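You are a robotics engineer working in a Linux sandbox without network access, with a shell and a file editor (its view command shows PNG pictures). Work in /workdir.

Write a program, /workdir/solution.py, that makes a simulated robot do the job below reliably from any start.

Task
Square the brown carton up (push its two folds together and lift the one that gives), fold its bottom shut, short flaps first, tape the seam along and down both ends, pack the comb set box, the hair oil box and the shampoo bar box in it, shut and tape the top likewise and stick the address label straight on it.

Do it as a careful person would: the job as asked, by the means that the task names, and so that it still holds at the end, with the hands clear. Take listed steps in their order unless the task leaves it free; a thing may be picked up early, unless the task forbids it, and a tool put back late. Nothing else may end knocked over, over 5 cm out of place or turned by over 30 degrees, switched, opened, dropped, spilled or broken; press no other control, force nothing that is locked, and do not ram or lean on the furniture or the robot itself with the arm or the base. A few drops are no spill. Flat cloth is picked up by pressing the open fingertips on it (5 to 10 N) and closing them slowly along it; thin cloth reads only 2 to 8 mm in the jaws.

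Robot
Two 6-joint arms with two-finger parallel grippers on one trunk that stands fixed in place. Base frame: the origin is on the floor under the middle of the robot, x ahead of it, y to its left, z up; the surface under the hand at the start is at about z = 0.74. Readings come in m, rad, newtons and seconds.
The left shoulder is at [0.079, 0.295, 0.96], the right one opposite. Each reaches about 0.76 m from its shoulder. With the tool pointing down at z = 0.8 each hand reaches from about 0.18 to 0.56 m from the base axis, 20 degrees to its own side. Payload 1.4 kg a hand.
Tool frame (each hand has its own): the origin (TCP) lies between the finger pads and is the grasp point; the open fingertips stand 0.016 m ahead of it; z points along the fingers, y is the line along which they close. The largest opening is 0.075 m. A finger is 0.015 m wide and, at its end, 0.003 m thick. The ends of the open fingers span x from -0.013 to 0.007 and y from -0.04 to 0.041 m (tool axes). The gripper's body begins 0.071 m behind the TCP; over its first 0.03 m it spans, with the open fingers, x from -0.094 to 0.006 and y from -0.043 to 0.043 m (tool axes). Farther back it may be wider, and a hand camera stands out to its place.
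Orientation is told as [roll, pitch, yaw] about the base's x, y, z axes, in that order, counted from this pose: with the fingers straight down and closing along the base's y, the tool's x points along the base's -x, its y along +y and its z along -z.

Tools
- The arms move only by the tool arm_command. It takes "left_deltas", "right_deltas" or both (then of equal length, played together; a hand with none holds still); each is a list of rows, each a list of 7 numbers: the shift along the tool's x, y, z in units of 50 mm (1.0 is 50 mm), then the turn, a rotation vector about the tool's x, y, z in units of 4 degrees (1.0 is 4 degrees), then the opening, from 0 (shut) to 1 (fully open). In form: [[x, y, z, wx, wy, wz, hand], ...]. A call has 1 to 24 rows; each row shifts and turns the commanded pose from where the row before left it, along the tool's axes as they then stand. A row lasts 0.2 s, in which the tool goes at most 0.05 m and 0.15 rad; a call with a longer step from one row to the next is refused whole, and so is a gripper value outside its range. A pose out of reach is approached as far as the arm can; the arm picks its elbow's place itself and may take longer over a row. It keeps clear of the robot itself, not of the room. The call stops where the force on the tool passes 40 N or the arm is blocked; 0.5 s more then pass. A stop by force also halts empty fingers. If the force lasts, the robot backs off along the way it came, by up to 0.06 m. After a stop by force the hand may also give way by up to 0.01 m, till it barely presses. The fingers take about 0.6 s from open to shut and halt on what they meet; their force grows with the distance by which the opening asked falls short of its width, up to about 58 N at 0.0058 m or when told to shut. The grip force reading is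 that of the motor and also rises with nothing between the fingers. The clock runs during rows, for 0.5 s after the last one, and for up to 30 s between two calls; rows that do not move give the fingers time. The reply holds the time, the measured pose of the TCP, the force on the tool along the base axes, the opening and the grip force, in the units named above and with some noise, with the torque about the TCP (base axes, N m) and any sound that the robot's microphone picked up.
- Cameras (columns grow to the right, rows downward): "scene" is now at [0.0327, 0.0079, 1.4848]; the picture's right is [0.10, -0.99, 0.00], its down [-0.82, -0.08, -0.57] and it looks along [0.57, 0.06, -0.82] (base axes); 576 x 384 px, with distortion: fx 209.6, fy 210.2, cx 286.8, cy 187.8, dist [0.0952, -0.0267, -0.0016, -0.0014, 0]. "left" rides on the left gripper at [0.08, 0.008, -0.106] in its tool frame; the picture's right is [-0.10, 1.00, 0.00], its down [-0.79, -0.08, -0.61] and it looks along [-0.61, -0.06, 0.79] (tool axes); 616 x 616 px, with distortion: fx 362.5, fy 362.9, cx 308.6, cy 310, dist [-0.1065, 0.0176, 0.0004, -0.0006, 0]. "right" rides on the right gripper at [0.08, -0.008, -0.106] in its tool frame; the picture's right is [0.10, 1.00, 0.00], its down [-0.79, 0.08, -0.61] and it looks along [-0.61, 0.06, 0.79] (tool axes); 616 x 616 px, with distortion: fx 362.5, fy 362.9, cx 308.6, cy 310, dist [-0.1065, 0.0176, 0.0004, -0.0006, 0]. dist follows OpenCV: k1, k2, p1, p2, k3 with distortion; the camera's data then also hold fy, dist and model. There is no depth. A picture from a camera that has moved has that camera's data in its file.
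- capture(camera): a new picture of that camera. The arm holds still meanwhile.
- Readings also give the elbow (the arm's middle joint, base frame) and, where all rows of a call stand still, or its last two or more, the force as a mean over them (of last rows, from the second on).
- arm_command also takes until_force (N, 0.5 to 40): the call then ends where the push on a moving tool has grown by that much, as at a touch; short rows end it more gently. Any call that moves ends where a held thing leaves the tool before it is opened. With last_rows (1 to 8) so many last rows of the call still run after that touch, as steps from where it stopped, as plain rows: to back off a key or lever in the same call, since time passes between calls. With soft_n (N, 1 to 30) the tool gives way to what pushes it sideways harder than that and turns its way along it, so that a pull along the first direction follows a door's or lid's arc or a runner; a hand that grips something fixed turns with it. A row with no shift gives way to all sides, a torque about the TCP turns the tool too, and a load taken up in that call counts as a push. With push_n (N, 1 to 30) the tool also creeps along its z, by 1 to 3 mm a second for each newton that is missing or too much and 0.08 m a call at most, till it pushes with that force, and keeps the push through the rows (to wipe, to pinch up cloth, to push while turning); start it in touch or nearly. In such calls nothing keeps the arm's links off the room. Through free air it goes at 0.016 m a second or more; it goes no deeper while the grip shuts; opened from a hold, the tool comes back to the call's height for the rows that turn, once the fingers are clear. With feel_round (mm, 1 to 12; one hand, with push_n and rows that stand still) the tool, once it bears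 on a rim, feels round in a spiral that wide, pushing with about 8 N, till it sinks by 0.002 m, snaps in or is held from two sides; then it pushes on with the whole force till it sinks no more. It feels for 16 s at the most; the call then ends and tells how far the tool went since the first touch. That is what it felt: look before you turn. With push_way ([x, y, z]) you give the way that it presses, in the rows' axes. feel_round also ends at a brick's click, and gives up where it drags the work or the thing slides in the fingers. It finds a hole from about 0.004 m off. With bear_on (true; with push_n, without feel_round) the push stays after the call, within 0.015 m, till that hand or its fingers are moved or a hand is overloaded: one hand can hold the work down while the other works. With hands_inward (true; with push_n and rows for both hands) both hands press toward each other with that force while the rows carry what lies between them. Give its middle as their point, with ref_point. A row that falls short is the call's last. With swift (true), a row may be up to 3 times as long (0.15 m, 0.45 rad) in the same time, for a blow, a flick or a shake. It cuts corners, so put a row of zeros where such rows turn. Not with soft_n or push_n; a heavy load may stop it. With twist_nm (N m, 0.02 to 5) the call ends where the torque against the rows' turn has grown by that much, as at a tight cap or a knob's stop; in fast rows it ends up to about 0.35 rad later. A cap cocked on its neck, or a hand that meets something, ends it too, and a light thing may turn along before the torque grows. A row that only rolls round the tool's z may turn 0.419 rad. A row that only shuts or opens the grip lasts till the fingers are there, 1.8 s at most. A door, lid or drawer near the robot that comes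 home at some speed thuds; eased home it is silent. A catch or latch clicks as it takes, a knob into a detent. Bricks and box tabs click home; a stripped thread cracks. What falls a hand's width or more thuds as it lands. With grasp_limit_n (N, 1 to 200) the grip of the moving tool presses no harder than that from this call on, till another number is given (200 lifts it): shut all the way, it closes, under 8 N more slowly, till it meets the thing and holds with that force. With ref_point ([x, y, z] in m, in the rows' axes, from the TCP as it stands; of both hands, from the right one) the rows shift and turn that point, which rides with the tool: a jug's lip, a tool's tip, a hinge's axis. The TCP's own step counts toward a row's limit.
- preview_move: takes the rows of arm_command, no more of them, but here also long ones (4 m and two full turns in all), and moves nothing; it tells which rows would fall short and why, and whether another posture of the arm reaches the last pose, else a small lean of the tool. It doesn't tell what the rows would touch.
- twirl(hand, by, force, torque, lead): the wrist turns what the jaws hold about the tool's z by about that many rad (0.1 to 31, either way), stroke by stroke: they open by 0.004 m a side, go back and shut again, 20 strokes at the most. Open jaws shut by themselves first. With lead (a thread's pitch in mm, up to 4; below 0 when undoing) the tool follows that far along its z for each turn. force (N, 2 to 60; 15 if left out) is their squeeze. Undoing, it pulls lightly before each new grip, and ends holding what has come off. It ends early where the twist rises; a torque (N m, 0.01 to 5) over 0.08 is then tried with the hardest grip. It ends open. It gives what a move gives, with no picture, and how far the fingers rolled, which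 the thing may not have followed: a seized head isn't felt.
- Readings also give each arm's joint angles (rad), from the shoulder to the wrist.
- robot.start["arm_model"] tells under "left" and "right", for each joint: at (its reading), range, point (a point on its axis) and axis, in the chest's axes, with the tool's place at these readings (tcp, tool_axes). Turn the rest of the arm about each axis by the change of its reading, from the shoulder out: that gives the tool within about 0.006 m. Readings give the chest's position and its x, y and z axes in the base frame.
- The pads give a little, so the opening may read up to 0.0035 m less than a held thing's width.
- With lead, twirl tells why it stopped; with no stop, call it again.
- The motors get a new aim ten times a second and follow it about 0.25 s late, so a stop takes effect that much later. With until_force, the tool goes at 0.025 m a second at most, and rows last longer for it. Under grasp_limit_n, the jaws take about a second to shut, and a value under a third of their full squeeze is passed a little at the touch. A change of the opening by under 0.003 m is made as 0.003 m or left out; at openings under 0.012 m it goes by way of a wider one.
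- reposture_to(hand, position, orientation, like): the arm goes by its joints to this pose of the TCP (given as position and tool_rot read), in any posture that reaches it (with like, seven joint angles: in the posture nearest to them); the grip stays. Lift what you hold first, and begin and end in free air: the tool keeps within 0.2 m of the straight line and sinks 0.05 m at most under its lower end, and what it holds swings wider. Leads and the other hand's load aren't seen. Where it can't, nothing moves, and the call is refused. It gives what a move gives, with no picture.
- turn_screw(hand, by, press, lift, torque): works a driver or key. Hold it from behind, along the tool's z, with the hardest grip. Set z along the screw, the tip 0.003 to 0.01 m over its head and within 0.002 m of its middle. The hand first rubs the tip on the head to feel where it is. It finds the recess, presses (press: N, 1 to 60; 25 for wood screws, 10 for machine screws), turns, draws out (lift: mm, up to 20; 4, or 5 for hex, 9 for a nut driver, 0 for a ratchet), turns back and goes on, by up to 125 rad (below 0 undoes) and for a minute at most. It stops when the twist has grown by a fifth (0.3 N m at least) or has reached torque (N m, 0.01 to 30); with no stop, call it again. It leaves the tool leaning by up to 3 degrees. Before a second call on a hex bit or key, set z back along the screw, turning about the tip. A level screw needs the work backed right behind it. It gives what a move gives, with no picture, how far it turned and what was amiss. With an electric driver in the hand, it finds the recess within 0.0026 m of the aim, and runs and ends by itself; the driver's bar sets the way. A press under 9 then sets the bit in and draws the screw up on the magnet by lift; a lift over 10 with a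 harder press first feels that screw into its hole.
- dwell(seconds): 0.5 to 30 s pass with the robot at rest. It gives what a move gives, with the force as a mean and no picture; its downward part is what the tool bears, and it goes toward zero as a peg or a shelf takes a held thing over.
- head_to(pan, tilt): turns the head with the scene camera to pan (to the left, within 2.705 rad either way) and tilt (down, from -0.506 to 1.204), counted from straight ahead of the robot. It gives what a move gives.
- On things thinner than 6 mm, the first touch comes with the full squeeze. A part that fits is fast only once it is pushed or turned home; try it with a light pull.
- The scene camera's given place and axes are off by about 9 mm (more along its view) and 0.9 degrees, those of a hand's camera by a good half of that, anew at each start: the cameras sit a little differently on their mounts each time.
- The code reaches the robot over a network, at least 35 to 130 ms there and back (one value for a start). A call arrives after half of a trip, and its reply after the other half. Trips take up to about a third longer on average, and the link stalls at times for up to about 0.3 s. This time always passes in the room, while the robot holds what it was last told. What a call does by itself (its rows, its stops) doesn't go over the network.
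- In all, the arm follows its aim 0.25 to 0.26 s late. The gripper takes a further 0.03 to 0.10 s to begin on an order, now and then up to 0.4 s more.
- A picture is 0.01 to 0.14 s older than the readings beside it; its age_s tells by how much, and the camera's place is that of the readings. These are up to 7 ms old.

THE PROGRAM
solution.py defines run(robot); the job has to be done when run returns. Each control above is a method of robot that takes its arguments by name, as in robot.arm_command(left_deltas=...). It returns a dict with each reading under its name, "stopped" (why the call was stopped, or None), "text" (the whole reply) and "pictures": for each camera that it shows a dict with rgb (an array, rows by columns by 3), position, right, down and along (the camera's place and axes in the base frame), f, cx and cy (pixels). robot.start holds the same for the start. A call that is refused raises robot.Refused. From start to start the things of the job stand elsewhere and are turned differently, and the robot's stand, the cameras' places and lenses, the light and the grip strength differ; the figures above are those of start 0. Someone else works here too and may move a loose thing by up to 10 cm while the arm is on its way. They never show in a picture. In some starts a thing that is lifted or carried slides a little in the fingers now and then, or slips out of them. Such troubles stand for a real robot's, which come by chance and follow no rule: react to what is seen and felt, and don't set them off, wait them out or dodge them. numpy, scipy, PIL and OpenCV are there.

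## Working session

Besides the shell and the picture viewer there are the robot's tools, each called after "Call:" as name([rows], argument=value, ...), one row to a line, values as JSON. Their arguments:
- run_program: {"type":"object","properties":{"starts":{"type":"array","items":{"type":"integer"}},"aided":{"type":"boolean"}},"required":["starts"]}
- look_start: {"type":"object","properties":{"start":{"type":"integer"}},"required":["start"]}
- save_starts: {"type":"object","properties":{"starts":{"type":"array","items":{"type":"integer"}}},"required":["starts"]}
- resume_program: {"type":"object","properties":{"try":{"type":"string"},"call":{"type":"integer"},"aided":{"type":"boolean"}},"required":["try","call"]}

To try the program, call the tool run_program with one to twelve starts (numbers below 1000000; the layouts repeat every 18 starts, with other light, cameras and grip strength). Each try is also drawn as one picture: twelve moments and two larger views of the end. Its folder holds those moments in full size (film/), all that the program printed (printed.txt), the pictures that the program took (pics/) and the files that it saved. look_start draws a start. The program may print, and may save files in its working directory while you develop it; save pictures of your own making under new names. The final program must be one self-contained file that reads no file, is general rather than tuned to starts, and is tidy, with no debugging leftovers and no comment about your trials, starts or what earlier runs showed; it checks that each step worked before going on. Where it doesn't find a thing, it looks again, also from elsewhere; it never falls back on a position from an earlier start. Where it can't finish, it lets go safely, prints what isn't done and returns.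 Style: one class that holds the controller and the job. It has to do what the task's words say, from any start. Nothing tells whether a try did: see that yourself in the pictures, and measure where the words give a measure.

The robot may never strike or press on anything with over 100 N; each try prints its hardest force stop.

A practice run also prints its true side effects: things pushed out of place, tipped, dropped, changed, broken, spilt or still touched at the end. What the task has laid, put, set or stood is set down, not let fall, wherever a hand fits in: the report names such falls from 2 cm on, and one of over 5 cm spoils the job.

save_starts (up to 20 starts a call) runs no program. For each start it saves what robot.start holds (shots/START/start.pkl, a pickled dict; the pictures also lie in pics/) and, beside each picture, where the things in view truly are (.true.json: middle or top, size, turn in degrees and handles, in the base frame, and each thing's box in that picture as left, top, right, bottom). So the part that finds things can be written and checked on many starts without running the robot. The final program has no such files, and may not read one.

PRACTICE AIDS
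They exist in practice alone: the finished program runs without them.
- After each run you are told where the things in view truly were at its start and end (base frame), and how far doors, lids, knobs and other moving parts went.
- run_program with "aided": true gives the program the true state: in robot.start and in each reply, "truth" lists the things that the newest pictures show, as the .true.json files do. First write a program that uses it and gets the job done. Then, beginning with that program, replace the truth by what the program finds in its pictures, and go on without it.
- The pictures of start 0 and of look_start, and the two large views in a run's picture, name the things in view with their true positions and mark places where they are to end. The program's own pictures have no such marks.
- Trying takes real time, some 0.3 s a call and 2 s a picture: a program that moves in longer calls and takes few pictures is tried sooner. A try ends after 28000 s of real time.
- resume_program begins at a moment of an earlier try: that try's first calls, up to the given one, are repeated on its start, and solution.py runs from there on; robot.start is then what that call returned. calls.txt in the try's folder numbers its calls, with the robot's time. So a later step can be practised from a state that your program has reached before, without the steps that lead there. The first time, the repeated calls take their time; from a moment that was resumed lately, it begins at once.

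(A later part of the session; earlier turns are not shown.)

```bash
cd /workdir; cat src/38_plan.py src/40_square.py
```

```text
    # ------------------------------------------------------------------ rehearsal

    def strain(self, what, margin, comfort):
        """Count a margin that is less than comfortable: 1 where nothing is left of it."""
        self.strains[what] = max(self.strains.get(what, 0), max(0, 1 - margin / comfort) ** 2)
        if self.rehearsing and sum(self.strains.values()) > self.tolerated:
            raise Failed("the step is too strained")

    def judge(self, rows):
        """Go through rows in thought, minding the joints' limits and the gaps around the arms."""
        for h, listed in rows.items():
            self.strain((h, "reach"), self.reach(h, [frame for _, _, frame in listed]), 0.1)
        passed = {h: [] for h in rows}
        for row in zip(*rows.values()):
            for h, (self.opening[h], self.push[h], self.aim[h]) in zip(rows, row):
                if self.push[h].any():
                    q = self.pushing(h, self.motor_angles(h, self.aim[h]))
                    self.strain((h, "reach"), min(np.min(q - JOINT_LOW), np.min(JOINT_HIGH - q)) + 0.05, 0.1)
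            arms = {h: self.balls(h, self.aim[h], self.opening[h]) for h in HANDS}
            self.strain("arms", self.gap_between(*arms.values()) - self.leeway + 0.005, 0.015)
            for h in rows:
                self.strain((h, "body"), self.body_gap(h, self.aim[h], arms[h]), 0.012)
                passed[h].append(np.column_stack(arms[h]))
        for name, boxes in self.obstacles().items():
            for h in rows:
                balls = np.array(passed[h])
                if name in self.touched:
                    balls = balls[:, -12:]
                elif name == "table":
                    balls = balls[:, np.r_[2:8, 10:22, -12:0]]
                balls = balls.reshape(-1, 4)
                gap = np.min(distances(balls[:, :3], *solids(boxes)) - balls[:, 3:])
                self.strain((h, name), max(gap, gap / 8) if name.startswith("cloth") else gap, 0.008)

    def sweep(self, name, *places):
        """Note that a thing passes through these places; in a rehearsal, mind what it would meet there."""
        if not self.rehearsing:
            return
        frames, sizes = solids(self.parts(name, whole=True))
        part, local, _ = edge_points(sizes, 0.03)
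        local = apply(inverse(self.place(name)), placed(frames[part], local))
        points = np.vstack([apply(place, local) for place in places])
        for other, boxes in {**self.obstacles(name, "table"), "trunk": [(pose(TRUNK[0]), TRUNK[1])]}.items():
            gap = distances(points, *solids(boxes)).min()
            self.strain((name, other), min(gap, 6 * gap), 0.015)

    def stand(self, name, place):
        """Note that a thing comes to stand at a place; in a rehearsal, mind that it has room there."""
        self.put(name, place)
        self.sweep(name, place)
        margin = self.inland(place[:3, 3]) - (0.01 if name in BOXES else 0.05)
        self.strain((name, "table"), min(margin, 8 * margin), 0.05)

    def inland(self, point):
        """How far a point lies inside the table's near edge."""
        return apply(inverse(self.table_corner), point)[0]

    def rehearse(self, step, values, tolerated=np.inf):
        """How much a step would strain; the rehearsal is given up past what is tolerated."""
        before = {n: getattr(self, n) for n in CHANGING}
        self.__dict__.update({n: copy.copy(value) for n, value in before.items()})
        self.rehearsing, self.strains, self.tolerated = True, {}, tolerated
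        try:
            with contextlib.suppress(Failed):
                step(**values)
        finally:
            self.__dict__.update(before, rehearsing=False)
        return sum(self.strains.values())

    def plan(self, step, **settings):
        """The least strain of a step and the values for it; each setting is given as (preferred, lowest, highest)."""
        preferred, low, high = np.array(list(settings.values()), float).reshape(-1, 3).T

        def cost(x, best):
            fee = np.sum(((x - preferred) / (high - low)) ** 2)
            return fee + (self.rehearse(step, dict(zip(settings, x)), best - fee) if fee < best else 0)

        best, least = minimise(cost, preferred, low, high, enough=0.05) if settings else ((), 0)
        if 5 < least < 100:
            start, first = None, np.inf
            for x in np.random.default_rng(0).uniform(low, high, (60, len(low))):
                start, first = min((start, first), (x, cost(x, first)), key=lambda found: found[1])
            best = min((best, least), minimise(cost, start, low, high, enough=0.05), key=lambda found: found[1])[0]
        values = dict(zip(settings, best))
        return self.rehearse(step, values), values

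    def do(self, step, **settings):
        """Do a step with the values that strain least."""
        strain, values = self.plan(step, **settings)
        self.check(strain < MOST_STRAIN, "there is no room for it")
        step(**values)

    def choose(self, steps, start=None, **settings):
        """The strain, the step and the values of the first of these steps that is easy, or else of the easiest.

        With a start, the carton may first be slid to a station that is sought from there.
        """
        planned = []
        for step in steps:
            strain, values = self.plan(step, **settings)
            if start is not None and strain > 1:
                strain = min(strain, self.station(step, start, **settings)[0])
            planned.append((strain, step, values))
            if strain < 1:
                break
        return min(planned, key=lambda p: p[0])

    def usual(self, what):
        """The usual place for a step. Where the robot stands askew, it moves to the side on which the table is nearer.

        If that leaves no table under the gun, it lies along the table's edge.
        """
        place = STATIONS[what] + ASKEW * yaw_of(self.table_corner)
        if what != "gun" or self.inland((*place[:2], TABLE)) > 0:
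            return place
        along_edge = apply(inverse(self.table_corner), self.chest)[1] - 0.65
        return np.r_[apply(self.table_corner, (0.09, along_edge, 0))[:2], yaw_of(self.table_corner) - 90]

    @staticmethod
    def around(x, y, yaw, span=1.0, prefix=""):
        """Settings for a place on the table."""
        return {prefix + name: (value, value - span * reach, value + span * reach)
                for name, value, reach in (("x", x, 0.15), ("y", y, 0.15), ("yaw", yaw, 45))}

    def station(self, step, start, **settings):
        """The least strain of a step and the carton's best place for it, sought from a place (x, y, yaw)."""
        def there(x, y, yaw, **values):
            self.sweep("carton", *[blend(self.place("carton"), on_table(x, y, yaw), t) for t in (0.5, 0.75)])
            self.stand("carton", on_table(x, y, yaw))
            step(**values)

        def slid(x, y, yaw, **values):
            slide(x, y, yaw, **{name: values.pop("slide " + name) for name in ways})
            self.withdraw(self.centre("carton"))
            step(**values)

        (slides, ways), found = self.sliding(), []
        for span in (0.3, 1.0):
            strain, values = self.plan(there, **self.around(*start, span), **settings)
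            hardship, slide, _ = self.choose(slides, **self.around(values["x"], values["y"], values["yaw"], 0.04), **ways)
            if hardship > 1.5:
                strain, values = self.plan(slid, **self.around(*start, span), **settings, **{"slide " + n: way for n, way in ways.items()})
            found.append((strain, (values["x"], values["y"], values["yaw"])))
            if strain < 0.5:
                break
        return min(found)

    def make_room(self, step, start, **settings):
        """Slide the carton to a better place if it stands badly for a step."""
        strain = self.plan(step, **settings)[0]
        least, place = self.station(step, start, **settings) if strain > 1 else (strain, None)
        for _ in range(3):
            if strain < max(1, least + 0.7) or np.all(np.abs(self.things["carton"][[0, 1, 5]] - place) < (0.006, 0.008, 3)):
                return
            slides, ways = self.sliding()
            ways.update(self.around(*place, 0.04))
            self.do(self.choose(slides, **ways)[1], **ways)
            self.observe("carton")
            strain = self.plan(step, **settings)[0]

    def work(self, step, start, **settings):
        self.make_room(step, start, **settings)
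        self.do(step, **settings)

    # ------------------------------------------------------------------ moving the carton

    def sliding(self):
        """The steps that can slide the carton as it now is, and their settings."""
        if self.stance == "lying":
            return [self.slide_flat], {"along": (0, -0.09, 0.09), "tilt": (14, 10, 30), "lean": (10, -20, 35)}
        return [functools.partial(self.slide_standing, across) for across in (0, 1)], {"left": (0, -40, 60), "right": (45, -40, 60)}

    def slide_flat(self, x, y, yaw, along, tilt, lean):
        """Push the flat carton's two folds together and, so held, slide it to another place."""
        start, goal = self.place("carton"), on_table(x, y, yaw)
        places = [blend(start, goal, t) for t in (0.25, 0.5, 0.75, 1)]

        def fold(side, frame, gap=0.0, height=0.0025, force=0.0):
            point = (along, side * (LENGTH / 2 + 0.003 + gap) - WIDTH * (side < 0), height)
            return touch(frame, point, rot(X, -side * tilt) @ down(0, lean), -side * force * Y, finger=side)

        self.touched = ("carton",)
        self.sweep("carton", *places)
        for h in HANDS:
            self.travel(h, fold(SIDE[h], start, 0.008, 0.07)[0], FULL_OPENING)
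        self.glance("carton")
        self.both(lambda s: fold(s, start, 0.008, 0.02))
        self.settle(*HANDS)
        self.both(lambda s: [fold(s, start, 0.007), fold(s, start), fold(s, start, force=5)], 0.3)
        self.stand("carton", goal)
        self.both(lambda s: [fold(s, place, 0, 0.014, 6) for place in [start] + places] + [fold(s, goal, 0, 0.006, 6)], 0.4)
        self.both(lambda s: [fold(s, goal, 0, 0.006), fold(s, goal, 0.007, 0.007), fold(s, goal, 0.008, 0.06)], 0.6)

    def turn_flat(self, turn):
        """Push on the far end of the flat carton's left fold, so that it turns and its right fold comes nearer."""
        start, pivot = self.place("carton"), np.array([-0.17, -WIDTH / 2, 0])
        places = [start @ pose(pivot, rot(Z, -angle)) @ pose(-pivot) for angle in np.linspace(0, turn, 5)]

        def fold(frame, gap=0.0, height=0.003):
            return touch(frame, (0.1, LENGTH / 2 + 0.009 + gap, height), down(-90, 5))

        self.touched = ("carton",)
        self.sweep("carton", *places[1:])
        self.travel("left", fold(start, 0.012, 0.05)[0], 0.0)
        self.glance("carton")
        self.move(left=fold(start, 0.012, 0.015))
        self.settle("left")
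        self.stand("carton", places[-1])
        self.move(left=[fold(start, 0.012), *map(fold, places), fold(places[-1], 0.012), fold(places[-1], 0.012, 0.05)], speed=0.4)

    @staticmethod
    def end_wall(side, frame, x, z, gap, force, lean, lift=0.0):
        """Waypoint with closed fingertips at one of the carton's end walls."""
        rotation = rot(Y, -lean) @ (rot(X, -45) @ down(-12) if side > 0 else rot(X, 34) @ down(-26))
        return touch(frame, (x, side * (LENGTH / 2 + 0.0035 + gap), z), rotation, (0, -side * force, lift))

    def clamp(self, wall):
        """Close in on the carton from both ends; wall(side, gap, force) gives the waypoints."""
        self.touched = ("carton",)
        for h in HANDS:
            self.travel(h, wall(SIDE[h], 0.035, 0)[0], 0.0)
        self.glance("carton")
        self.both(lambda s: wall(s, 0.015, 0))
        self.settle(*HANDS)
        self.both(lambda s: wall(s, 0.002, 0), 0.3)
        self.both(lambda s: wall(s, 0.002, CLAMP), 0.5)
        self.check(abs((self.miss("left") - self.miss("right")) @ self.push["left"]) < 0.012 * CLAMP, "the carton is not between the hands")

    def slide_standing(self, across, x, y, yaw, left, right):
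        """Hold the carton between two fingertips, by its ends or across, and slide it to another place."""
        start, height = self.place("carton"), self.rim()[2, 3] - TABLE - 0.03
        goal = on_table(x, y, yaw + np.clip(yaw - yaw_of(start), -2.5, 2.5) * (self.stance == "upright"))
        places = [blend(start, goal, t) for t in (0.25, 0.5, 0.75, 1)]

        def wall(side, gap, force, frame=start, up=0.0):
            frame, gap = frame @ pose(rotation=rot(Z, -90 * across)), gap - across * (LENGTH - WIDTH) / 2
            return self.end_wall(side, frame, 0, height + up, gap, force, left if side > 0 else right)

        self.sweep("carton", *places)
        self.clamp(wall)
        self.stand("carton", goal)
        self.both(lambda s: [wall(s, 0.002, CLAMP, place, 0.003) for place in places]
                  + [wall(s, 0.002, CLAMP, goal), wall(s, 0.002, 0, goal)], 0.5)
        self.both(lambda s: wall(s, 0.035, 0, goal))

    # ------------------------------------------------------------------ squaring up

    def pin_lip(self, lip):
        """Press on the strip by which the lower layer stands out. Its height is felt against the table's."""
        def press(x, height):
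            self.move(left=lip(x, height, 8), speed=0.25)
            return apply(self.tool("left"), TIP)[2] - TABLE

        table = press(-0.144, 0.005)
        for x, rise in ((-0.131, 0.0075), (-0.128, 0.009), (-0.125, 0.006), (-0.122, 0.0105)):
            height = 0.01 if self.rehearsing else table + rise
            self.move(left=[shifted(self.aim["left"], 0.008 * Z), (lip(x - 0.013, height)[0], 0 * Z)], speed=0.5)
            self.settle("left", tolerance=0.0008)
            self.move(left=lip(x, height), speed=0.25)
            if 0.0012 < press(x, max(0.005, height - rise + 0.002)) - table < 0.0052 or self.rehearsing:
                return
        raise Failed("the lower layer is not under the finger")

    def open_up(self, to, along, tilt, lean, pitch, swing, pin):
        """Pin the lower layer, push the right fold towards the left one and lift it.

        Then, with the fingers astride that fold, hold the walls well past square, so that they spring back to square.
        """
        carton, start = self.place("carton"), self.angle("corner")

        def lip(x, z, force=0.0):
            return touch(carton, (x, pin, z), tool_axes(rot(Y, pitch) @ rot(Z, -swing) @ X, Y), -force * Z)

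        def fold(angle, gap=0.0, up=0.0):
            point = (along, -LENGTH / 2 - gap, up) + rot(X, -angle) @ (-0.157 * Y)
            return touch(carton, point, rot(X, tilt) @ down(0, lean), finger=-1)

        def astride(angle, force=0.0, gap=0.0, up=0.0):
            over = 0.072 - 0.013 * np.tan(np.radians(angle - 90)) - gap
            point = (along, over - LENGTH / 2, 0.007 + up) + rot(X, -angle) @ (-WIDTH * Y)
            return touch(carton, point, rot(X, 10) @ down(0, min(lean, 25)), -force * Z, finger=1)

        self.touched = ("carton",)
        if start < 75:
            start *= start > 10
            self.strain(("left", "edge"), self.inland(apply(carton, (-0.146, pin, 0))), 0.015)
            self.strain(("right", "leverage"), 0.01 - along, 0.045)
            self.travel("left", lip(-0.147, 0.04)[0], 0.0)
            self.travel("right", fold(start, 0.023, 0.07)[0], FULL_OPENING)
            self.glance("carton")
            self.move(lip(-0.144, 0.012), fold(start, 0.023, 0.02))
            self.settle(*HANDS)
            self.pin_lip(lip)
            self.move(right=[fold(start, 0.022, 0.004), fold(start, 0.007, 0.004)], speed=0.25)
            self.move(right=[fold(a) for a in (5, 12, 25, 45, 60, 75, 90, 100) if a > start], speed=0.4)
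            self.bend(corner=100)
            self.move(right=[astride(100), astride(100, 4)], speed=0.4)
            self.move(left=[lip(-0.14, 0.018), lip(-0.15, 0.04)])
        else:
            self.travel("right", astride(start, 0, 0.012, 0.05)[0], FULL_OPENING)
            self.glance("carton")
            self.move(right=[astride(start, 0, 0.012, 0.003), astride(start), astride(start, 4)], speed=0.4)
        self.move(right=[astride(a, f) for a, f in zip(np.linspace(self.angle("corner"), to, 5)[1:], (4, 3, 2, 1))], speed=0.4)
        self.bend(corner=to)
        self.sweep("carton", carton)
        self.wait(15)
        self.bend(corner=SPRING * to)
        self.move(right=[astride(a, 0, 0, 0.002) for a in np.linspace(to, 100, 4)] + [astride(85, 0, 0, 0.01), astride(85, 0, 0.01, 0.05)], speed=0.4)

    # ------------------------------------------------------------------ turning the carton

    def stand_up(self, x, y, yaw, swing):
        """Take the lying carton by its uppermost bottom flap and stand it on its top flaps."""
        start, goal = self.place("carton") @ pose(0.135 * X), on_table(x, y, yaw) @ pose(-0.0865 * X)
        stages = [(start, 16, 0), (blend(start, goal, 0.2), 25, 0.02), (goal, 50, 0.02), (goal, 70, 0.015)]

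        def flap(foot, turn, slope, back=0.0, up=0.0):
            hinge = foot @ pose(rot(Y, turn) @ (-0.185, 0, 0.1715) + up * Z, rot(Y, slope))
            return hinge @ pose(-(0.062 + back) * X, rot(Y, -90) @ down(90) @ rot(Y, -swing))

        self.touched = ("carton",)
        self.sweep("carton", *[foot @ pose(up * Z, rot(Y, turn)) @ pose(-0.135 * X) for foot, turn, up in stages])
        self.travel("right", flap(start, 0, 16, 0.05), FULL_OPENING)
        self.glance("carton")
        self.settle("right")
        self.move(right=flap(start, 0, 16), speed=0.5)
        self.settle("right")
        self.grip("right", 0.0, 30)
        self.stance = "upside down"
        self.stand("carton", on_table(x, y, yaw))
        self.move(right=[flap(foot, turn, turn, up=up) for foot, turn, up in stages], speed=0.6)
        self.move(right=[(flap(goal, 70, 70), -2 * Z), flap(goal, 80, 72), flap(goal, 90, 74), 0 * Z], speed=0.4)
        self.grip("right", 0.05)
        self.move(right=[flap(goal, 90, 68, 0.015), flap(goal, 90, 55, 0.02, 0.05), flap(goal, 90, 50, 0.02, 0.08)])

    def roll_over(self, x, y, yaw):
        """Hold the carton between two fingertips, near its closed end, and roll it away by a quarter turn.

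        The stages give its turn from upside down, where the edge that it rests on is and how hard the hands bear down.
        """
        length, goal, first = HEIGHT + FLAP + 0.001, on_table(x, y, yaw), self.stance == "upside down"
        halfway = pose((0.01 - length / 2) * X)
        stages = [(0, .0865, 0), (10, .05, 0), (20, .01, 0), (32, -.03, 0), (42, -.03, 1), (52, -.03, 1), (62, -.03, 1),
                  (72, -.03, 0), (81, -.03, 0), (90, -.03, 0), (90.1, .01, 0)] if first else \
                 [(90.1, .01, 0), (91, .01, 3), (100, .01, 3), (110, .01, 3), (120, .01, 2.5), (130, .01, 2), (140, 0, 0),
                  (150, -.02, 0), (165, -.05, 0), (180, -.0865, 0)]
        rolled = [pose(pivot * X, rot(Y, turn)) @ pose((-0.0865, 0, -length * (turn > 90))) for turn, pivot, _ in stages]
        start = self.place("carton") @ (np.eye(4) if first else inverse(halfway))

        def wall(side, gap, force, frame=start, stage=0, up=0.0):
            (turn, _, press), (out, _, height) = stages[stage], apply(rolled[stage], (-0.066, 0, 0.164))
            return self.end_wall(side, frame, out, height + up, gap, force, (side < 0) * np.interp(turn, (90, 180), (50, 15)), -press)

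        turning, own = [blend(start, goal, t) for t in (0.25, 0.5, 0.75, 1)], inverse(start @ rolled[0]) @ self.place("carton")
        self.sweep("carton", *[frame @ rolled[0] @ own for frame in turning], *[goal @ frame @ own for frame in rolled[1::2]])
        self.clamp(wall)
        self.stance = "on its side" if first else "upright"
        self.bend(corner=90, near=0, left=0, far=0, right=0)
        self.stand("carton", goal @ halfway if first else goal)
        self.both(lambda s: [wall(s, 0.002, CLAMP, place, 0, 0.004 * first) for place in turning], 0.5)
        self.both(lambda s: [wall(s, 0.002, CLAMP, goal, i) for i in range(1, len(stages))] + [wall(s, 0.002, 0, goal, -1)], 0.5)
        self.both(lambda s: wall(s, 0.03, 0, goal, -1, 0.01))
```

```bash
cd /workdir; cat src/60_job.py src/90_run.py src/45_flaps.py
```

```text
    # ------------------------------------------------------------------ the job

    def back_off(self):
        """After trouble: stop pushing, let go of what is not meant to be carried and lift the hands."""
        with contextlib.suppress(Failed):
            self.move(*[(self.tool(h), 0 * Z) for h in HANDS])
            self.wait(1)
        for h in HANDS:
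            if self.held[h] not in (None, "label") and self.width(h) < 0.008:
                self.lost = self.held[h]
                self.hold(h, None)
            with contextlib.suppress(Failed):
                if not self.held[h] and self.opening[h] < self.width(h) - 0.001:
                    self.grip(h, min(self.width(h) + 0.012, FULL_OPENING))
                if self.aim[h][2, 3] < 1.05:
                    self.move(**{h: shifted(self.aim[h] @ pose(-0.03 * Z * (not self.held[h])), (0.07 if self.held[h] else 0.02) * Z)}, speed=0.5)

    def clear_up(self):
        """Set down what the hands still hold, and look where a thing that slipped from them has got to."""
        for h in HANDS:
            if self.held[h] not in (None, "label"):
                self.withdraw(self.centre("carton"))
                self.put_back(h)
        lost, self.lost = self.lost, None
        if lost:
            self.observe(lost)

    def until(self, done, what, step, name="carton"):
        """Try a step, looking at a thing after each time, till it is done."""
        for tried in range(TRIES + 1):
            try:
                if tried:
                    self.clear_up()
                    self.observe(name)
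                if done():
                    return
                if tried < TRIES:
                    step()
            except Failed as trouble:
                print(f"Trouble in trying to {what}: {trouble}.")
                self.back_off()
        raise Failed(f"could not {what}")

    def bring_gun(self, place, span, then=None, **next_settings):
        """Lift or drag the gun to about a place where the next step can follow, or at least nearer to it.

        If it has fallen on its back, it is flipped first.
        """
        def moved(way, end, then, to_x, to_y, to_yaw, lean, lift_tilt, **values):
            way(end, to_x, to_y, to_yaw, lean, lift_tilt)
            if self.rehearsing and then:
                then(**values)

        if abs(self.things["gun"][3]) > 90:
            place, span, then, next_settings = self.usual("flipping"), 1.0, self.flip_gun, {"first": (15, -10, 30)}
            if self.plan(then, **next_settings)[0] < 2:
                return self.do(then, **next_settings)
        found = []
        for (span, then), way in itertools.product(((span, then), (1.2, None)), (self.move_gun, self.drag_gun)):
            settings = dict(self.around(*place, span, "to_"), **next_settings, lean=(13, -25, 55), lift_tilt=TILT)
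            found.append((*self.choose([functools.partial(moved, way, end, then) for end in ENDS], **settings)[:2], settings))
            if found[-1][0] < MOST_STRAIN / 2:
                return self.do(found[-1][1], **settings)
        _, move, settings = min(found, key=lambda f: f[0])
        self.work(move, self.things["carton"][[0, 1, 5]], **settings)

    def ready_gun(self):
        """Lay the gun out of the way, turned so that the hand can grip it with the camera towards its head."""
        def ready():
            x, y, _, roll, _, _ = self.things["gun"]
            return self.gun_home and abs(roll) < 90 and np.all(np.abs((x, y) - station[:2]) < 0.18) and self.plan(take, tilt=TILT)[0] < 2

        take, station = functools.partial(self.take_gun, *TAPING_GRIP), self.usual("gun")
        self.observe("gun")
        self.until(ready, "lay the gun ready", lambda: self.bring_gun(station, 1.0, take, tilt=TILT), "gun")

    def square_up(self):
        settings = {"along": (-0.04, -0.045, 0.05), "tilt": (25, 10, 30), "lean": (28, 0, 40), "pitch": (48, 44, 61), "swing": (10, 0, 35),
                    "pin": (-0.02, -0.021, 0.03)}
        held = []

        def whole(**values):
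            self.open_up(133, **values)
            self.withdraw(self.centre("carton"))
            self.stand_up(*self.usual("upside down"), 35)

        def attempt():
            corner = self.angle("corner")
            to = np.clip(held[-1] * 90 / corner, held[-1] + 3, 146) if held and corner > 70 else 133
            if corner < 20 and np.linalg.norm(apply(self.place("carton"), -(LENGTH / 2 + WIDTH) * Y)[:2] - (0.06, -0.3)) > 0.7:
                return self.do(self.turn_flat, turn=(25, 10, 35))
            if corner < 20:
                self.make_room(whole, self.usual("squaring"), **settings)
            self.do(functools.partial(self.open_up, to), **settings)
            held.append(to)

        self.observe("carton")
        self.until(lambda: self.angle("corner") > 86, "square the carton up", attempt)

    def stand_on_top(self):
        def attempt():
            self.do(self.stand_up, **self.around(*self.usual("upside down"), 0.5), swing=(30, 10, 60))

        self.until(lambda: self.stance == "upside down", "stand the carton on its top", attempt)

    def shut(self):
        """Fold the four upper flaps in, the short ones first."""
        start, short = self.usual(self.stance), {"along": (0.01, 0, 0.02), "tilt": (28, 18, 34)}
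        near, far = {"tilt": (76, 68, 85)}, {"tilt": (50 if self.stance == "upright" else 70, 35, 85), "lean": (15, 10, 28)}

        def whole(along, tilt, near_tilt, far_tilt, lean):
            for step, *values in ((self.bend_flap, "left", 46, along, tilt), (self.bend_flap, "right", 46, along, tilt),
                                  (self.shut_near, near_tilt), (self.shut_far, far_tilt, lean)):
                step(*values)
                self.withdraw(self.centre("carton"))

        def crease(name):
            self.work(functools.partial(self.bend_flap, name, 46), start, **short)
            self.creased.add(name)

        self.creased = set()
        self.make_room(whole, start, **short, near_tilt=near["tilt"], far_tilt=far["tilt"], lean=far["lean"])
        for name in HANDS:
            self.until(lambda: name in self.creased, f"bend the {name} flap", functools.partial(crease, name))
        self.until(lambda: min(self.angle("left"), self.angle("right")) > 55 and self.angle("near") > 30, "fold the short flaps",
                   lambda: self.work(self.shut_near, start, **near))
        self.until(lambda: self.angle("far") > 30, "fold the far flap", lambda: self.work(self.shut_far, start, **far))

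    def tape(self):
        slopes, tried = {"midway": (-0.045, -0.07, -0.03), "slope": (89, 84, 100)}, []

        def armed(**values):
            self.hold("right", "gun", self.place("gun") @ pose(GRIP, down(*TAPING_GRIP)))
            self.tape_seam(6.5, **values)

        def attempt():
            self.make_room(armed, self.usual("taping"), **slopes)
            self.ready_gun()
            self.do(functools.partial(self.take_gun, *TAPING_GRIP), tilt=TILT)
            tried.append(min(6.5 + 0.7 * len(tried), 8))
            self.do(functools.partial(self.tape_seam, tried[-1]), **slopes)

        self.until(lambda: tried and self.tape_is_on(), "tape the seam", attempt)
        self.bend(near=90, far=90)
        if self.stance == "upside down":
            self.ready_gun()

    def make_way(self, step, **settings):
        """Set aside the boxes that stand in the way of a step."""
        def unhindered(**values):
            self.things = {name: state for name, state in self.things.items() if name not in BOXES}
            step(**values)

        def aside(name, end, to_x, to_y, to_yaw, **values):
            hand = self.take_box(name, end, **values)
            self.lay(hand, to_x, SIDE[hand] * to_y, to_yaw)

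        strain = self.plan(step, **settings)[0]
        least, values = self.plan(unhindered, **settings)
        start, ways = self.things["carton"][[0, 1, 5]], dict(self.around(*STATIONS["aside"], prefix="to_"), **BOX_GRIP)
        for name in BOXES if strain > least + 1.5 else ():
            self.rehearse(step, values)
            if sum(strain for what, strain in self.strains.items() if name in what) > 0.5:
                self.observe(name)
                self.work(self.choose([functools.partial(aside, name, end) for end in ENDS], start, **ways)[1], start, **ways)
                self.observe(name)

    def turn_upright(self):
        start = self.usual("turning")
        settings = self.around(*start, 0.6, "to_")

        def roll(to_x, to_y, to_yaw):
            self.roll_over(to_x, to_y, to_yaw)
            if self.rehearsing and self.stance != "upright":
                self.roll_over(to_x, to_y, to_yaw)

        def attempt():
            if self.stance == "upside down":
                self.make_way(roll, **settings)
                self.make_room(roll, start, **settings)
            self.do(roll, **settings)

        self.until(lambda: self.stance == "upright", "turn the carton over", attempt)

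    def pack(self, name):
        hooks = ({"by": (0.05, 0.035, 0.06), "pitch": (45, 35, 60)}, {"by": (0.03, 0.02, 0.045), "pitch": (128, 120, 140)})
        start, tried = self.usual("packing"), []

        def whole(end, **values):
            self.stow_box(self.take_box(name, end, **values))

        def drawn(by, pitch, **values):
            self.draw_box(name, by, pitch)
            if self.rehearsing:
                whole(0, **values)

        def easiest():
            self.observe(name)
            return self.choose([functools.partial(whole, end) for end in ENDS], start, **BOX_GRIP)[:2]

        def attempt():
            strain, step = easiest()
            if strain > 1:
                strains = [self.station(drawn, start, **hook, **BOX_GRIP)[0] for hook in hooks]
                if min(strains) + 0.7 < strain:
                    self.work(drawn, start, **hooks[np.argmin(strains)], **BOX_GRIP)
                    strain, step = easiest()
            neighbour = next((n for n in BOXES if WALL[name] > 0 > WALL[n] and n in self.things), None)
            if neighbour and strain > 3:
                return self.pack(neighbour)
            self.make_room(step, start, **BOX_GRIP)
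            tried.append(name)
            self.do(step, **BOX_GRIP)

        if name in self.things:
            self.until(lambda: tried and self.packed_share(name) > 0.25, f"pack the {name}", attempt)
            del self.things[name]

    def return_gun(self):
        self.observe("gun")
        self.until(lambda: np.all(np.abs(wrapped(self.things["gun"][[0, 1, 5, 3]] - (*self.gun_home, 0))) < (0.022, 0.022, 12, 90)),
                   "put the gun back", lambda: self.bring_gun(self.gun_home, 0.1), "gun")

    def label(self):
        taking, dabbing, pressed = {"pitch": (25, 18, 40), "swing": (0, -50, 50)}, {"heading": (40, -20, 60), "lean": (20, 15, 35)}, []

        def whole(pitch, swing, **values):
            self.take_label(pitch, swing)
            self.lay_label(**values)

        def attempt():
            if self.held["left"]:
                return self.do(self.lay_label, **dabbing)
            self.work(whole, self.usual("taping"), **taking, **dabbing)

        def on_top():
            return self.things["label"][2] > self.rim()[2, 3] - 0.01

        self.observe("label")
        self.note_feeder()
        self.until(on_top, "stick the label on", attempt, "label")
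        self.until(lambda: pressed, "press the label on", lambda: pressed.append(self.do(self.press_label, **dabbing)))
        self.observe("label")
        label = inverse(self.rim()) @ self.place("label")
        self.check(abs(wrapped(yaw_of(label), 90)) < 6 and np.all(np.abs(label[:2, 3]) < (0.05, 0.06)), "the label is not straight on the top")

    def stages(self):
        return [("lay the gun ready", self.ready_gun), ("square the carton up", self.square_up),
                ("stand it on its top", self.stand_on_top), ("fold its bottom shut", self.shut), ("tape its bottom", self.tape),
                ("turn it over", self.turn_upright), *[(f"pack the {name}", functools.partial(self.pack, name)) for name in BOXES],
                ("fold its top shut", self.shut), ("tape its top", self.tape), ("put the gun back", self.return_gun),
                ("stick the label on straight", self.label)]

    def run(self):
        undone = [("find the things", self.survey)] + self.stages()
        try:
            while undone:
                undone[0][1]()
                del undone[0]
        except Exception as trouble:
            print(f"Giving up: {trouble}.")
            print("Not done: " + "; ".join(what for what, _ in undone) + ".")
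            for step in [self.back_off, self.clear_up] + [self.return_gun] * bool(self.gun_home) + [lambda: self.withdraw(self.centre("carton"))]:
                    step()
        else:
            print("The carton is packed, taped and labelled.")


def run(robot):
    CartonPacker(robot).run()

    # ------------------------------------------------------------------ folding the flaps

    def hinge(self, name, angle):
        """Frame on a flap's crease: z runs along the flap as it stands at an angle, x towards its inner side."""
        frame, size = self.parts("carton")[(ANGLES[name] - ANGLES["near"]) * (2 if self.stance == "upright" else 3)]
        return frame @ pose(size[2] / 2 * Z, rot(Y, angle))

    def on_flap(self, name, angle, rotation, force, along, radius, off):
        """Waypoint with closed fingertips on the outside of a flap; the rotation is in the carton's axes."""
        hinge = self.hinge(name, angle)
        return tip_at(apply(hinge, (-off, along, radius)), self.place("carton")[:3, :3] @ rotation), force * hinge[:3, 0]

    def bend_flap(self, name, to, along, tilt):
        """Pinch a flap and bend it in, bearing down so that the carton stays put. A new crease is stiff."""
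        hand, side, start = "right" if name in HANDS else "left", 1 if name in ("near", "right") else -1, self.angle(name)

        def pinch(angle, back=0.0):
            return self.hinge(name, angle) @ pose((0, side * along, 0.063), rot(X, -side * tilt) @ down(-90 * side)) @ pose(-back * Z)

        self.touched = ("carton",)
        self.travel(hand, pinch(start, 0.05), 0.05)
        self.glance("carton")
        self.settle(hand)
        self.move(**{hand: pinch(start)}, speed=0.6)
        self.settle(hand)
        self.move(**{hand: 0.015})
        self.grip(hand, 0.0, 30)
        self.check(0.001 < self.width(hand) < 0.007, f"the {name} flap is not between the fingers")
        angles = np.linspace(start, to, 7)
        self.follow(hand, [[-5 * Z]] + [[pinch(a) for a in angles[i:i + 2]] for i in (1, 3, 5)], 0.025, f"the {name} flap jams", 0.6)
        self.wait(5 if to > 60 else 1)
        self.bend(**{name: 0.56 * to})
        self.move(**{hand: [pinch(0.75 * to), (pinch(0.57 * to), 0 * Z)]})
        self.grip(hand, 0.03)
        self.move(**{hand: pinch(0.57 * to, 0.06)})

    def shut_near(self, tilt):
        """Push both short flaps deep into the carton, so that they spring back to level, and bend the near flap in.

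        Where packed things stop the right short flap, the right hand holds it down till the near flap lies on it.
        """
        packed = self.stance == "upright"
        deepest = {1: 149, -1: 118 if packed else 149}

        def flap(side, angle, force=0.0, x=0.0, radius=0.065, off=0.005):
            rotation = rot(Y, -np.interp(angle, (0, 90), (22, 12))) @ down(-90 * side, np.interp(angle, (90, 156), (35, 16)))
            return self.on_flap(HANDS[side < 0], angle, rotation, force, side * x, radius, off)

        def leave(side):
            return [flap(side, a) for a in (135, 120, 105, 90, 70, 50)] + [flap(side, 10, 0, 0, 0.1, 0.03)]

        self.touched = ("carton",)
        for h in HANDS:
            self.travel(h, flap(SIDE[h], 10, 0, 0, 0.1, 0.03)[0], 0.0)
        self.glance("carton")
        self.both(lambda s: flap(s, 10, off=0.01))
        self.settle(*HANDS)
        self.both(lambda s: [flap(s, min(a, deepest[s]), min(a / 30, 4)) for a in np.linspace(30, 149, 10)], 0.6)
        self.wait(8)
        self.bend(left=93, right=93)
        self.move(leave(1), [flap(-1, 105, 2), flap(-1, 98, 2, 0.03)] if packed else leave(-1))
        self.bend_flap("near", 80, 0.106, tilt)
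        if packed:
            self.move(right=[(shifted(self.aim["right"], 0.01 * Z), 0 * Z), shifted(self.aim["right"], (0, -0.02, 0.1))], speed=0.6)

    def shut_far(self, tilt, lean):
        """Bend the far flap in while the right hand presses the near one flat, out of the other hand's way."""
        start = self.angle("near")

        def press(angle, force=0.0, off=0.0):
            return self.on_flap("near", angle, rot(Y, -lean) @ down(90, lean), force, -0.07, 0.055, 0.003 + off)

        self.touched = ("carton",)
        self.travel("right", shifted(press(start, off=0.015)[0], 0.04 * Z), 0.0)
        self.glance("carton")
        self.move(right=press(start, off=0.012))
        self.move(right=[press(a, f) for a, f in zip(np.linspace(start, 90, 5), (0, 2, 4, 5, 6))], speed=0.5)
        self.bend(near=90)
        self.bend_flap("far", 80, 0.106, tilt)
        self.bend(near=50)
        self.move(right=[press(90), press(70), press(48), press(48, off=0.02), shifted(press(48, off=0.02)[0], 0.04 * Z)], speed=0.6)
```

```bash
cd /workdir; cat src/50_tape.py src/55_pack.py
```

```text
    # ------------------------------------------------------------------ taking and setting down

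    def hold(self, hand, name, tool=None):
        """Note that a hand holds a thing, as it lies to a tool pose; with None, that it holds nothing."""
        self.held[hand], self.load[hand], self.working_point[hand] = name, (0.0, TIP), TIP
        self.carried[hand] = np.zeros((0, 4))
        if name:
            self.grasp[hand] = grasp = inverse(self.aim[hand] if tool is None else tool) @ self.place(name)
            if name == "gun":
                balls = GUN_BALLS
                self.load[hand], self.working_point[hand] = (GUN_WEIGHT, apply(grasp, GUN_CENTRE)), apply(grasp, ROLLER)
            else:
                points = edge_points(solids(self.parts(name))[1], 0.04)[1]
                balls = np.column_stack([points, np.full(len(points), 0.001)])
            self.carried[hand] = np.column_stack([apply(grasp, balls[:, :3]), balls[:, 3]])

    def bringing(self, hand, place):
        """The tool pose that has what the hand holds at a place."""
        return place @ inverse(self.grasp[hand])

    def lay(self, hand, x, y, yaw, tilt=0.0):
        """Set what a hand holds down on the table; with a tilt, it touches with an edge and sinks flat as it is let go."""
        def lowest(tool):
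            return np.min(apply(tool, self.carried[hand][:, :3])[:, 2] - self.carried[hand][:, 3])

        name = self.held[hand]
        place = self.frame_of(np.r_[x, y, self.things[name][2:5], yaw])
        level = self.bringing(hand, place)
        goal = pose(level[:3, 3], rot(place[:3, 0], tilt) @ level[:3, :3])
        goal = shifted(goal, (lowest(level) - lowest(goal)) * Z)
        self.touched = (name,)
        self.strain((hand, "tilt"), 33 - abs(tilt), 30)
        self.travel(hand, shifted(goal, 0.06 * Z))
        self.move(**{hand: shifted(goal, 0.025 * Z)}, speed=0.7)
        self.settle(hand, tolerance=0.003)
        self.move(**{hand: shifted(goal, 0.002 * Z)}, speed=0.3)
        self.hold(hand, None)
        self.stand(name, place)
        self.move(**{hand: goal}, speed=0.3)
        self.grip(hand, self.size(name)[0] + 0.012 if name in BOXES else 0.05)
        self.move(**{hand: shifted(goal, 0.08 * Z)})

    def put_back(self, hand):
        """Set what a hand holds down where it was taken."""
        self.do(functools.partial(self.lay, hand), **self.around(*self.things[self.held[hand]][[0, 1, 5]]), tilt=TILT)

    def on_handle(self, back=0.0):
        """A level frame in the gun's handle, with x towards its head."""
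        return on_table(*apply(self.place("gun"), GRIP - back * X)[:2], self.things["gun"][5]) @ pose(GRIP[2] * Z)

    def grip_gun(self, rotation, back=0.0, up=0.0, force=200):
        """Close the fingers on the lying gun's handle."""
        def handle(over=0.0):
            return self.on_handle(back) @ pose((up + over) * Z, rotation)

        self.touched = ("gun",)
        if self.rehearsing:
            (centres, radii), head = self.balls("right", handle(), 0.055), solids(self.parts("gun", whole=True)[:-1])
            self.strain(("right", "gun"), np.min(distances(centres, *head) - radii[:, None]), 0.005)
        self.travel("right", handle(0.06), 0.055)
        self.glance("gun")
        self.gun_home = self.gun_home or tuple(self.things["gun"][[0, 1, 5]])
        self.move(right=handle(0.045))
        self.settle("right")
        self.move(right=handle(), speed=0.5)
        self.settle("right")
        self.move(right=0.03 + 0.04 * abs(rotation[2, 1]))
        self.grip("right", 0.0, force)
        self.check(0.012 < self.width("right") < 0.028 + 0.03 * abs(rotation[2, 1]), "the gun's handle is not in the fingers")

    def take_gun(self, yaw, lean, tilt=0.0):
        """Lift the gun, with the camera towards its end (yaw 0) or its head (yaw 180). In a tilted hand it turns till
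        its handle lies flat on the pads."""
        self.strain(("right", "tilt"), 33 - abs(tilt), 30)
        self.grip_gun(rot(X, tilt) @ down(yaw, lean), up=0.00015 * abs(tilt))
        self.hold("right", "gun", self.on_handle() @ pose(0.00015 * abs(tilt) * Z, down(yaw, lean)))
        self.move(right=[shifted(self.aim["right"], up * Z) for up in (0.025, 0.06 + 0.001 * abs(tilt))], speed=0.4)

    def move_gun(self, end, x, y, yaw, lean, tilt):
        self.take_gun(end, lean, tilt)
        self.lay("right", x, y, yaw)

    def drag_gun(self, end, x, y, yaw, lean, tilt):
        """Hold the gun by the very end of its handle and drag it over the table."""
        self.grip_gun(rot(X, tilt) @ down(end, lean), HANDLE_END, 0.006)
        start, goal = self.place("gun"), self.frame_of(np.r_[x, y, self.things["gun"][2:5], yaw])
        grasp, places = inverse(start) @ self.aim["right"], [blend(start, goal, t) for t in (0, 0.25, 0.5, 0.75, 1)]
        self.sweep("gun", *places[1:])
        self.stand("gun", goal)
        self.move(right=[shifted(place @ grasp, 0.008 * Z) for place in places] + [goal @ grasp], speed=0.4)
        self.grip("right", 0.055)
        self.move(right=shifted(self.aim["right"], 0.06 * Z))

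    def flip_gun(self, first):
        """Turn the gun end over end: raise it by its handle, swing it past the upright and lower it.

        While its head rests on the table, the handle swivels in a light grip. The hand's lean begins at `first`.
        """
        up, length, light = 0.006, 0.279, 14

        def swung(slope, head, lean):
            side = 0.028 * np.sign(90 - slope)
            return start @ pose((head - side, 0, up - 0.028) + rot(Y, slope) @ (-length, 0, side), down(180, first + lean))

        self.grip_gun(down(180, first), HANDLE_END, up, light)
        start = self.on_handle(HANDLE_END)
        self.stand("gun", start @ pose((length - 0.03, 0, GUN_HEIGHT - 2 * GRIP[2]), rot(Y, 180)) @ inverse(start) @ self.place("gun"))
        self.move(right=[swung(slope, head, 0) for slope, head in ((20, 0.27), (40, 0.23), (55, 0.18), (70, 0.17), (90, 0.12))], speed=0.4)
        self.grip("right", 0.0)
        self.move(right=[shifted(swung(90, 0.12, lean), 0.035 * Z) for lean in (0, 50)] + [swung(125, -0.03, 50)], speed=0.5)
        self.grip("right", 0.0, light)
        self.move(right=[swung(slope, -0.03, lean) for slope, lean in ((140, 48), (155, 42), (170, 34), (180, 30))], speed=0.4)
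        self.grip("right", 0.05)
        self.move(right=shifted(self.aim["right"], 0.08 * Z))

    # ------------------------------------------------------------------ taping

    def tape_seam(self, roll, midway, slope):
        """Roll the tape up the right end, along the seam and down the left end, and cut it.

        The roller presses with the force `roll`, while the left hand holds the carton.
        """
        rim, hold = self.rim(), 12.0

        def gun(y, z, slope, along=0.0, up=0.0):
            rotation = np.column_stack([-Z, -Y, -X]) @ rot(Z, 98 - slope)
            return self.bringing("right", rim @ pose((0, y, z) - rotation @ ROLLER, rotation)), rim[:3, :3] @ (0, along, up)

        def on_seam(z, force=0.0, against=0.0):
            return touch(rim, (0, 0.075, 0.003 + z), down(-90, 27), (0, against, -force))

        def beside(z, force=0.0, against=0.0):
            return touch(rim, (0.062, 0.01, 0.002 + z), rot((-0.64, 0.77, 0), 47) @ down(-60), (0, against, -force))

        def lead(*path, speed=0.3):
            self.follow("right", path, 0.018, "the gun's roller is off its way", speed)

        self.touched = ("carton",)
        self.travel("left", on_seam(0.085)[0], FULL_OPENING)
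        self.glance("carton")
        self.move(left=on_seam(0.06))
        self.settle("left")
        self.move(left=[on_seam(0.04, 3), on_seam(0.02, 7), (*on_seam(0, hold), 0.06)], speed=0.5)
        self.travel("right", gun(-0.17, -0.02, 90)[0])
        self.move(right=gun(-0.15, -0.064, 90))
        self.settle("right")
        self.move(right=gun(-0.135, -0.064, 90), speed=0.2)
        self.move(on_seam(0, hold, -0.65 * roll), gun(-0.135, -0.057, 90, roll), 0.5)
        self.move(right=gun(-0.135, -0.004, 90, roll), speed=0.2)
        landing = -0.105 + np.clip(self.miss("right") @ rim[:3, 1] - 0.01, 0, 0.012)
        self.move(on_seam(0, hold), gun(-0.135, -0.004, 90, 0.5), 0.5)
        self.move(right=[gun(-0.134, 0.014, 88), gun(landing - 0.002, 0.018, 86)], speed=0.4)
        lead(gun(landing, 0.013, 86, 0, -roll), gun(-0.085, 0.013, 87, 1, -roll), gun(midway, 0.013, slope, 1, -roll))
        self.bend(near=90, far=90, left=92, right=92)
        self.move(left=[on_seam(0), shifted(on_seam(0.03)[0], 0.01 * rim[:3, 1]), (*beside(0.025), 0.0), beside(0.01)])
        self.move(left=beside(0), speed=0.3)
        self.move(left=beside(0, hold))
        lead(gun(0.03, 0.013, 58, 1, -roll), gun(0.112, 0.013, 44, 1, -roll))
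        lead([gun(0.116, 0.013, 43), gun(0.139, 0.012, 42), gun(0.142, -0.014, 41), gun(0.135, -0.016, 41)])
        self.sounds = ""
        for force in roll + np.array([0, 1.2, 2.4]):
            self.move(beside(0, hold, 0.55 * force), gun(0.135, -0.019, 41, -force, -1), 0.5)
            if "rip" in self.sounds:
                break
        lead(gun(0.135, -0.057, 41, -force, -1), speed=0.2)
        self.sounds = ""
        for slope in (56, 62, 68):
            self.move(right=gun(0.123 + max(0.012, -0.0275 * np.cos(np.radians(slope + 63))), -0.057, slope, -4), speed=0.3)
            if "snap" in self.sounds:
                break
        self.move(beside(0, hold), gun(0.141, -0.05, slope), 0.5)
        self.move(right=gun(0.155, -0.05, slope))
        self.move(left=[beside(0), beside(0.025)])
        self.withdraw(rim[:3, 3])
        self.move(right=[gun(0.16, -0.05, slope), gun(0.16, 0.05, slope)])

    def tape_contrast(self):
        """How much redder and less blue than the carton beside them are points down both ends, and points along the seam."""
        rim, legs = self.rim(), (-0.012, -0.022, -0.032)
        points = np.array([(0, y, z) for y in (-0.123, 0.123) for z in legs] + [(0, y, 0.002) for y in np.linspace(-0.11, 0.11, 12)])
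        normals, best = np.repeat([-Y, Y, Z], (3, 3, 12), 0), np.full(len(points), -np.inf)
        views = self.looks(*CAMERAS)
        self.travel("right", self.lookout("right", apply(rim, points[0]), apply(rim, (-0.22, -0.3, 0.2))))
        for opening in (FULL_OPENING, 0.0):
            self.grip("right", opening)
            views += self.looks("right")
        self.withdraw(rim[:3, 3])
        for view in views:
            rgb, clear = self.sample(view, self.project(view, apply(rim, points[:, None] + np.outer((-0.012, 0.012, -0.05, 0.05), X))))
            blue, lines = self.chroma(rgb) @ (-1, 1), apply(inverse(rim), view["frame"][:3, 3]) - points
            facing = clear.all(1) & (np.sum(lines * normals, 1) > 0.2 * np.linalg.norm(lines, axis=1))
            best[facing] = np.maximum(best, blue[:, 2:].min(1) - blue[:, :2].mean(1))[facing]
        return best[:6], best[6:]

    def tape_is_on(self):
        return all(np.all(contrast[np.isfinite(contrast)] > least) for contrast, least in zip(self.tape_contrast(), (0.08, 0.3)))

    # ------------------------------------------------------------------ packing

    def box_frame(self, name, heading):
        """A frame on a box's top, with y along it and x about at a heading."""
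        x, y, _, _, _, yaw, _, _, height = self.things[name]
        return on_table(x, y, heading + wrapped(yaw - heading, 180)) @ pose(height * Z)

    def hand_for(self, name):
        return "left" if self.things[name][1] > 0 else "right"

    def draw_box(self, name, by, pitch):
        """Hook the fingertips behind a box and draw it out: towards the robot or, with a pitch over 90, away from it."""
        hand, top, width, side = self.hand_for(name), self.box_frame(name, 0), self.size(name)[0], np.sign(90 - pitch)

        def hook(x, z, pull=0.0, press=0.0):
            return touch(top, (side * (width / 2 + x), 0, z), rot(Y, pitch) @ tool_axes(X, Y), (-side * pull, 0, -press))

        self.touched = (name, "label", "feeder")
        self.travel(hand, hook(-0.025, 0.025)[0], 0.0)
        self.glance(name)
        self.settle(hand)
        self.move(**{hand: [hook(0.008, 0.004), hook(0.013, -0.004), -3 * Z, hook(0.013 - by, -0.004, 2, 3), 0 * Z]}, speed=0.3)
        self.move(**{hand: hook(-by, 0.02)})
        self.stand(name, shifted(self.place(name), -side * (by - 0.005) * top[:3, 0]))

    def take_box(self, name, end, along, lean, tilt):
        """Grip a box lightly across its width and lift it, with the camera towards its left end (0) or its right (180).

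        In a tilted hand it turns till it lies flat on the pads, and is held less well.
        """
        hand, width, depth = self.hand_for(name), self.size(name)[0], DEPTH[name] - 0.0002 * abs(tilt)
        heading = yaw_of(self.box_frame(name, end))

        def top(up, tilt=tilt):
            gripping = touch(self.box_frame(name, heading), (0, along, -depth), rot(Y, tilt) @ down(-90, lean))[0]
            return gripping @ pose(-up * rot(Y, lean) @ Z)

        self.touched = (name,)
        self.strain((hand, "tilt"), 14 - abs(tilt), 11)
        self.travel(hand, top(0.055), width + 0.012 + 0.0002 * abs(tilt))
        self.glance(name)
        self.follow(hand, [top(0.041), top(depth + 0.012)], 0.012, "something is in the hand's way", 0.7)
        self.settle(hand)
        self.follow(hand, [top(depth / 2), top(0)], 0.012, "something is in the hand's way", 0.5)
        self.settle(hand)
        self.move(**{hand: width + 0.006})
        self.grip(hand, 0.0, 9)
        self.check(abs(self.width(hand) - width) < 0.007, f"the {name} is not in the fingers")
        self.hold(hand, name, top(0, 0))
        self.move(**{hand: shifted(top(0), 0.065 * Z)}, speed=0.6)
        return hand

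    def stow_box(self, hand):
        """Lower a box to the carton's floor and, unless it is the last, push it to a long wall."""
        name = self.held[hand]
        carton, (width, _, height), side = self.place("carton"), self.size(name), WALL[name]
        x, y, floor = 0.012 * side - 0.002 * (side == 0), -0.032, 0.008

        def box(up, x=x):
            lean = np.interp(up, (0.06, 0.19), (3 + 250 * x, 16))
            turn = rot(Z, 0 if self.grasp[hand][0, 1] > 0 else 180)
            return self.bringing(hand, carton @ pose((x, y, floor + up), rot(Y, -lean)) @ pose(height / 2 * Z, turn))

        def tips(x, z):
            return touch(carton, (x, y, floor + z), rot(Y, -5 - 250 * x) @ down(-90, 16))

        def go(*path, speed=0.7):
            self.move(**{hand: list(path)}, speed=speed)

        self.touched = ("carton", name)
        self.travel(hand, box(0.21))
        self.settle(hand)
        go(box(0.16), box(0.11), box(0.06), box(0.04))
        go(box(0.002), speed=0.3)
        self.check(self.width(hand) > width - 0.007, f"the {name} has left the fingers")
        self.grip(hand, width + 0.007 + 0.005 * abs(side))
        self.hold(hand, None)
        self.put(name, carton @ pose((side * (0.082 - width / 2), y, floor + height / 2)))
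        go(box(0.055), speed=0.6)
        if side:
            behind = x - side * (width / 2 + 0.014)
            self.grip(hand, 0.0, 9)
            self.check(self.width(hand) < 0.004, f"the {name} hangs between the fingers")
            self.follow(hand, [tips(behind, height + 0.012), tips(behind, 0.012)], 0.014, f"there is no gap beside the {name}", 0.6)
            go(tips(side * (0.079 - width), 0.012), speed=0.4)
            go(tips(side * 0.015, 0.015), tips(0, 0.07))
        go(box(0.06, 0), box(0.13, 0), box(0.2, 0), speed=1.0)

    def packed_share(self, name):
        """How much of a box shows inside the carton, seen from above. Shade is left out: it looks orange there."""
        def above(hand, along, lean):
            self.travel(hand, carton @ pose((0, along, 0.225), down(-90, lean)), FULL_OPENING)

        carton, (width, length, height) = self.place("carton"), BOXES[name]
        _, look, values = self.choose([functools.partial(above, h) for h in HANDS], along=(0.03, -0.02, 0.05), lean=(16, 0, 30))
        look(**values)
        view, = self.looks(*look.args)
        self.withdraw(carton[:3, 3])
        rgb, clear = self.sample(view, self.project(view, apply(carton, self.grid((-0.08, 0.08), (-0.115, 0.115), 0.008 + height))))
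        lit = rgb.max(2) > 0.65 * np.percentile(rgb.max(2), 72)
        return np.sum(clear & lit & (self.share(view, rgb, self.colours[name]) > 0.55)) * CELL ** 2 / (width * length)

    # ------------------------------------------------------------------ labelling

    def take_label(self, pitch, swing):
        """Pinch the label's free end and peel it off the feeder."""
        def pinch(x, z=0.0):
            return touch(self.place("label"), (x, 0, z), rot(Z, swing) @ rot(Y, pitch) @ tool_axes(X, Y))[0]

        self.touched = ("label", "feeder")
        self.travel("left", pinch(-0.075, 0.008), 0.03)
        self.glance("label")
        self.settle("left")
        self.move(left=pinch(-0.043), speed=0.3)
        self.settle("left")
        self.move(left=0.012)
        self.grip("left", 0.0)
        self.hold("left", "label")
        self.move(left=[pinch(-0.043, 0.008), pinch(-0.04, 0.025), pinch(-0.04, 0.06), pinch(-0.06, 0.1)], speed=0.4)

    def dab(self, place, x, y, rotation):
        """Press on the label with closed fingertips; wiping would drag the carton along."""
        def tips(z, force=0.0):
            return touch(self.rim(), (*apply(inverse(self.rim()) @ place, (x, y, 0))[:2], 0.002 + z), rotation, -force * Z)

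        return [tips(0.012), tips(0), tips(0, 5), tips(0, 5), tips(0), tips(0.012)]

    def lay_label(self, heading, lean):
        """Lay the label along the seam, half over the tape, and let go while the other hand presses it on."""
        place = self.rim() @ pose((0.035, 0, 0.002), rot(Z, -90))

        def end(x, z, tip):
            return self.bringing("left", place @ pose((x, 0, z), rot(Y, tip)) @ pose(0.043 * X))

        def dab(x):
            return self.dab(place, x, 0, down(heading, lean))

        self.touched = ("carton", "label")
        self.travel("left", end(-0.035, 0.075, 0))
        self.settle("left")
        self.move(left=[end(-0.03, 0.05, 0), end(-0.036, 0.03, 2), end(-0.041, 0.014, 5), end(-0.043, 0.009, 7)], speed=0.3)
        leaving = [end(-0.05, 0.009, 7), end(-0.07, 0.009, 7), end(-0.1, 0.025, 7)]
        self.hold("left", None)
        self.put("label", place)
        self.travel("right", shifted(dab(0.045)[0][0], 0.02 * Z), 0.0)
        self.move(right=dab(0.045) + dab(0.02) + dab(0.01)[:3], speed=0.5)
        self.move(left=[0.012] + leaving, speed=0.2)
        self.move(right=dab(0.01)[4:], speed=0.5)

    def press_label(self, heading, lean):
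        """Dab all over the label, going on from the end that is stuck."""
        place = self.place("label") @ pose(rotation=rot(Z, 0 if self.place("label")[:3, 0] @ self.rim()[:3, 1] < 0 else 180))
        dabs = [sum((self.dab(place, x, y, down(heading, lean)) for y in (0.02, -0.02)), []) for x in np.linspace(0.047, -0.047, 6)]
        self.touched = ("carton", "label")
        self.travel("right", shifted(dabs[0][0][0], 0.02 * Z), 0.0)
        for path in dabs:
            self.move(right=path, speed=0.5)
        self.move(right=shifted(self.aim["right"], 0.03 * Z))
```

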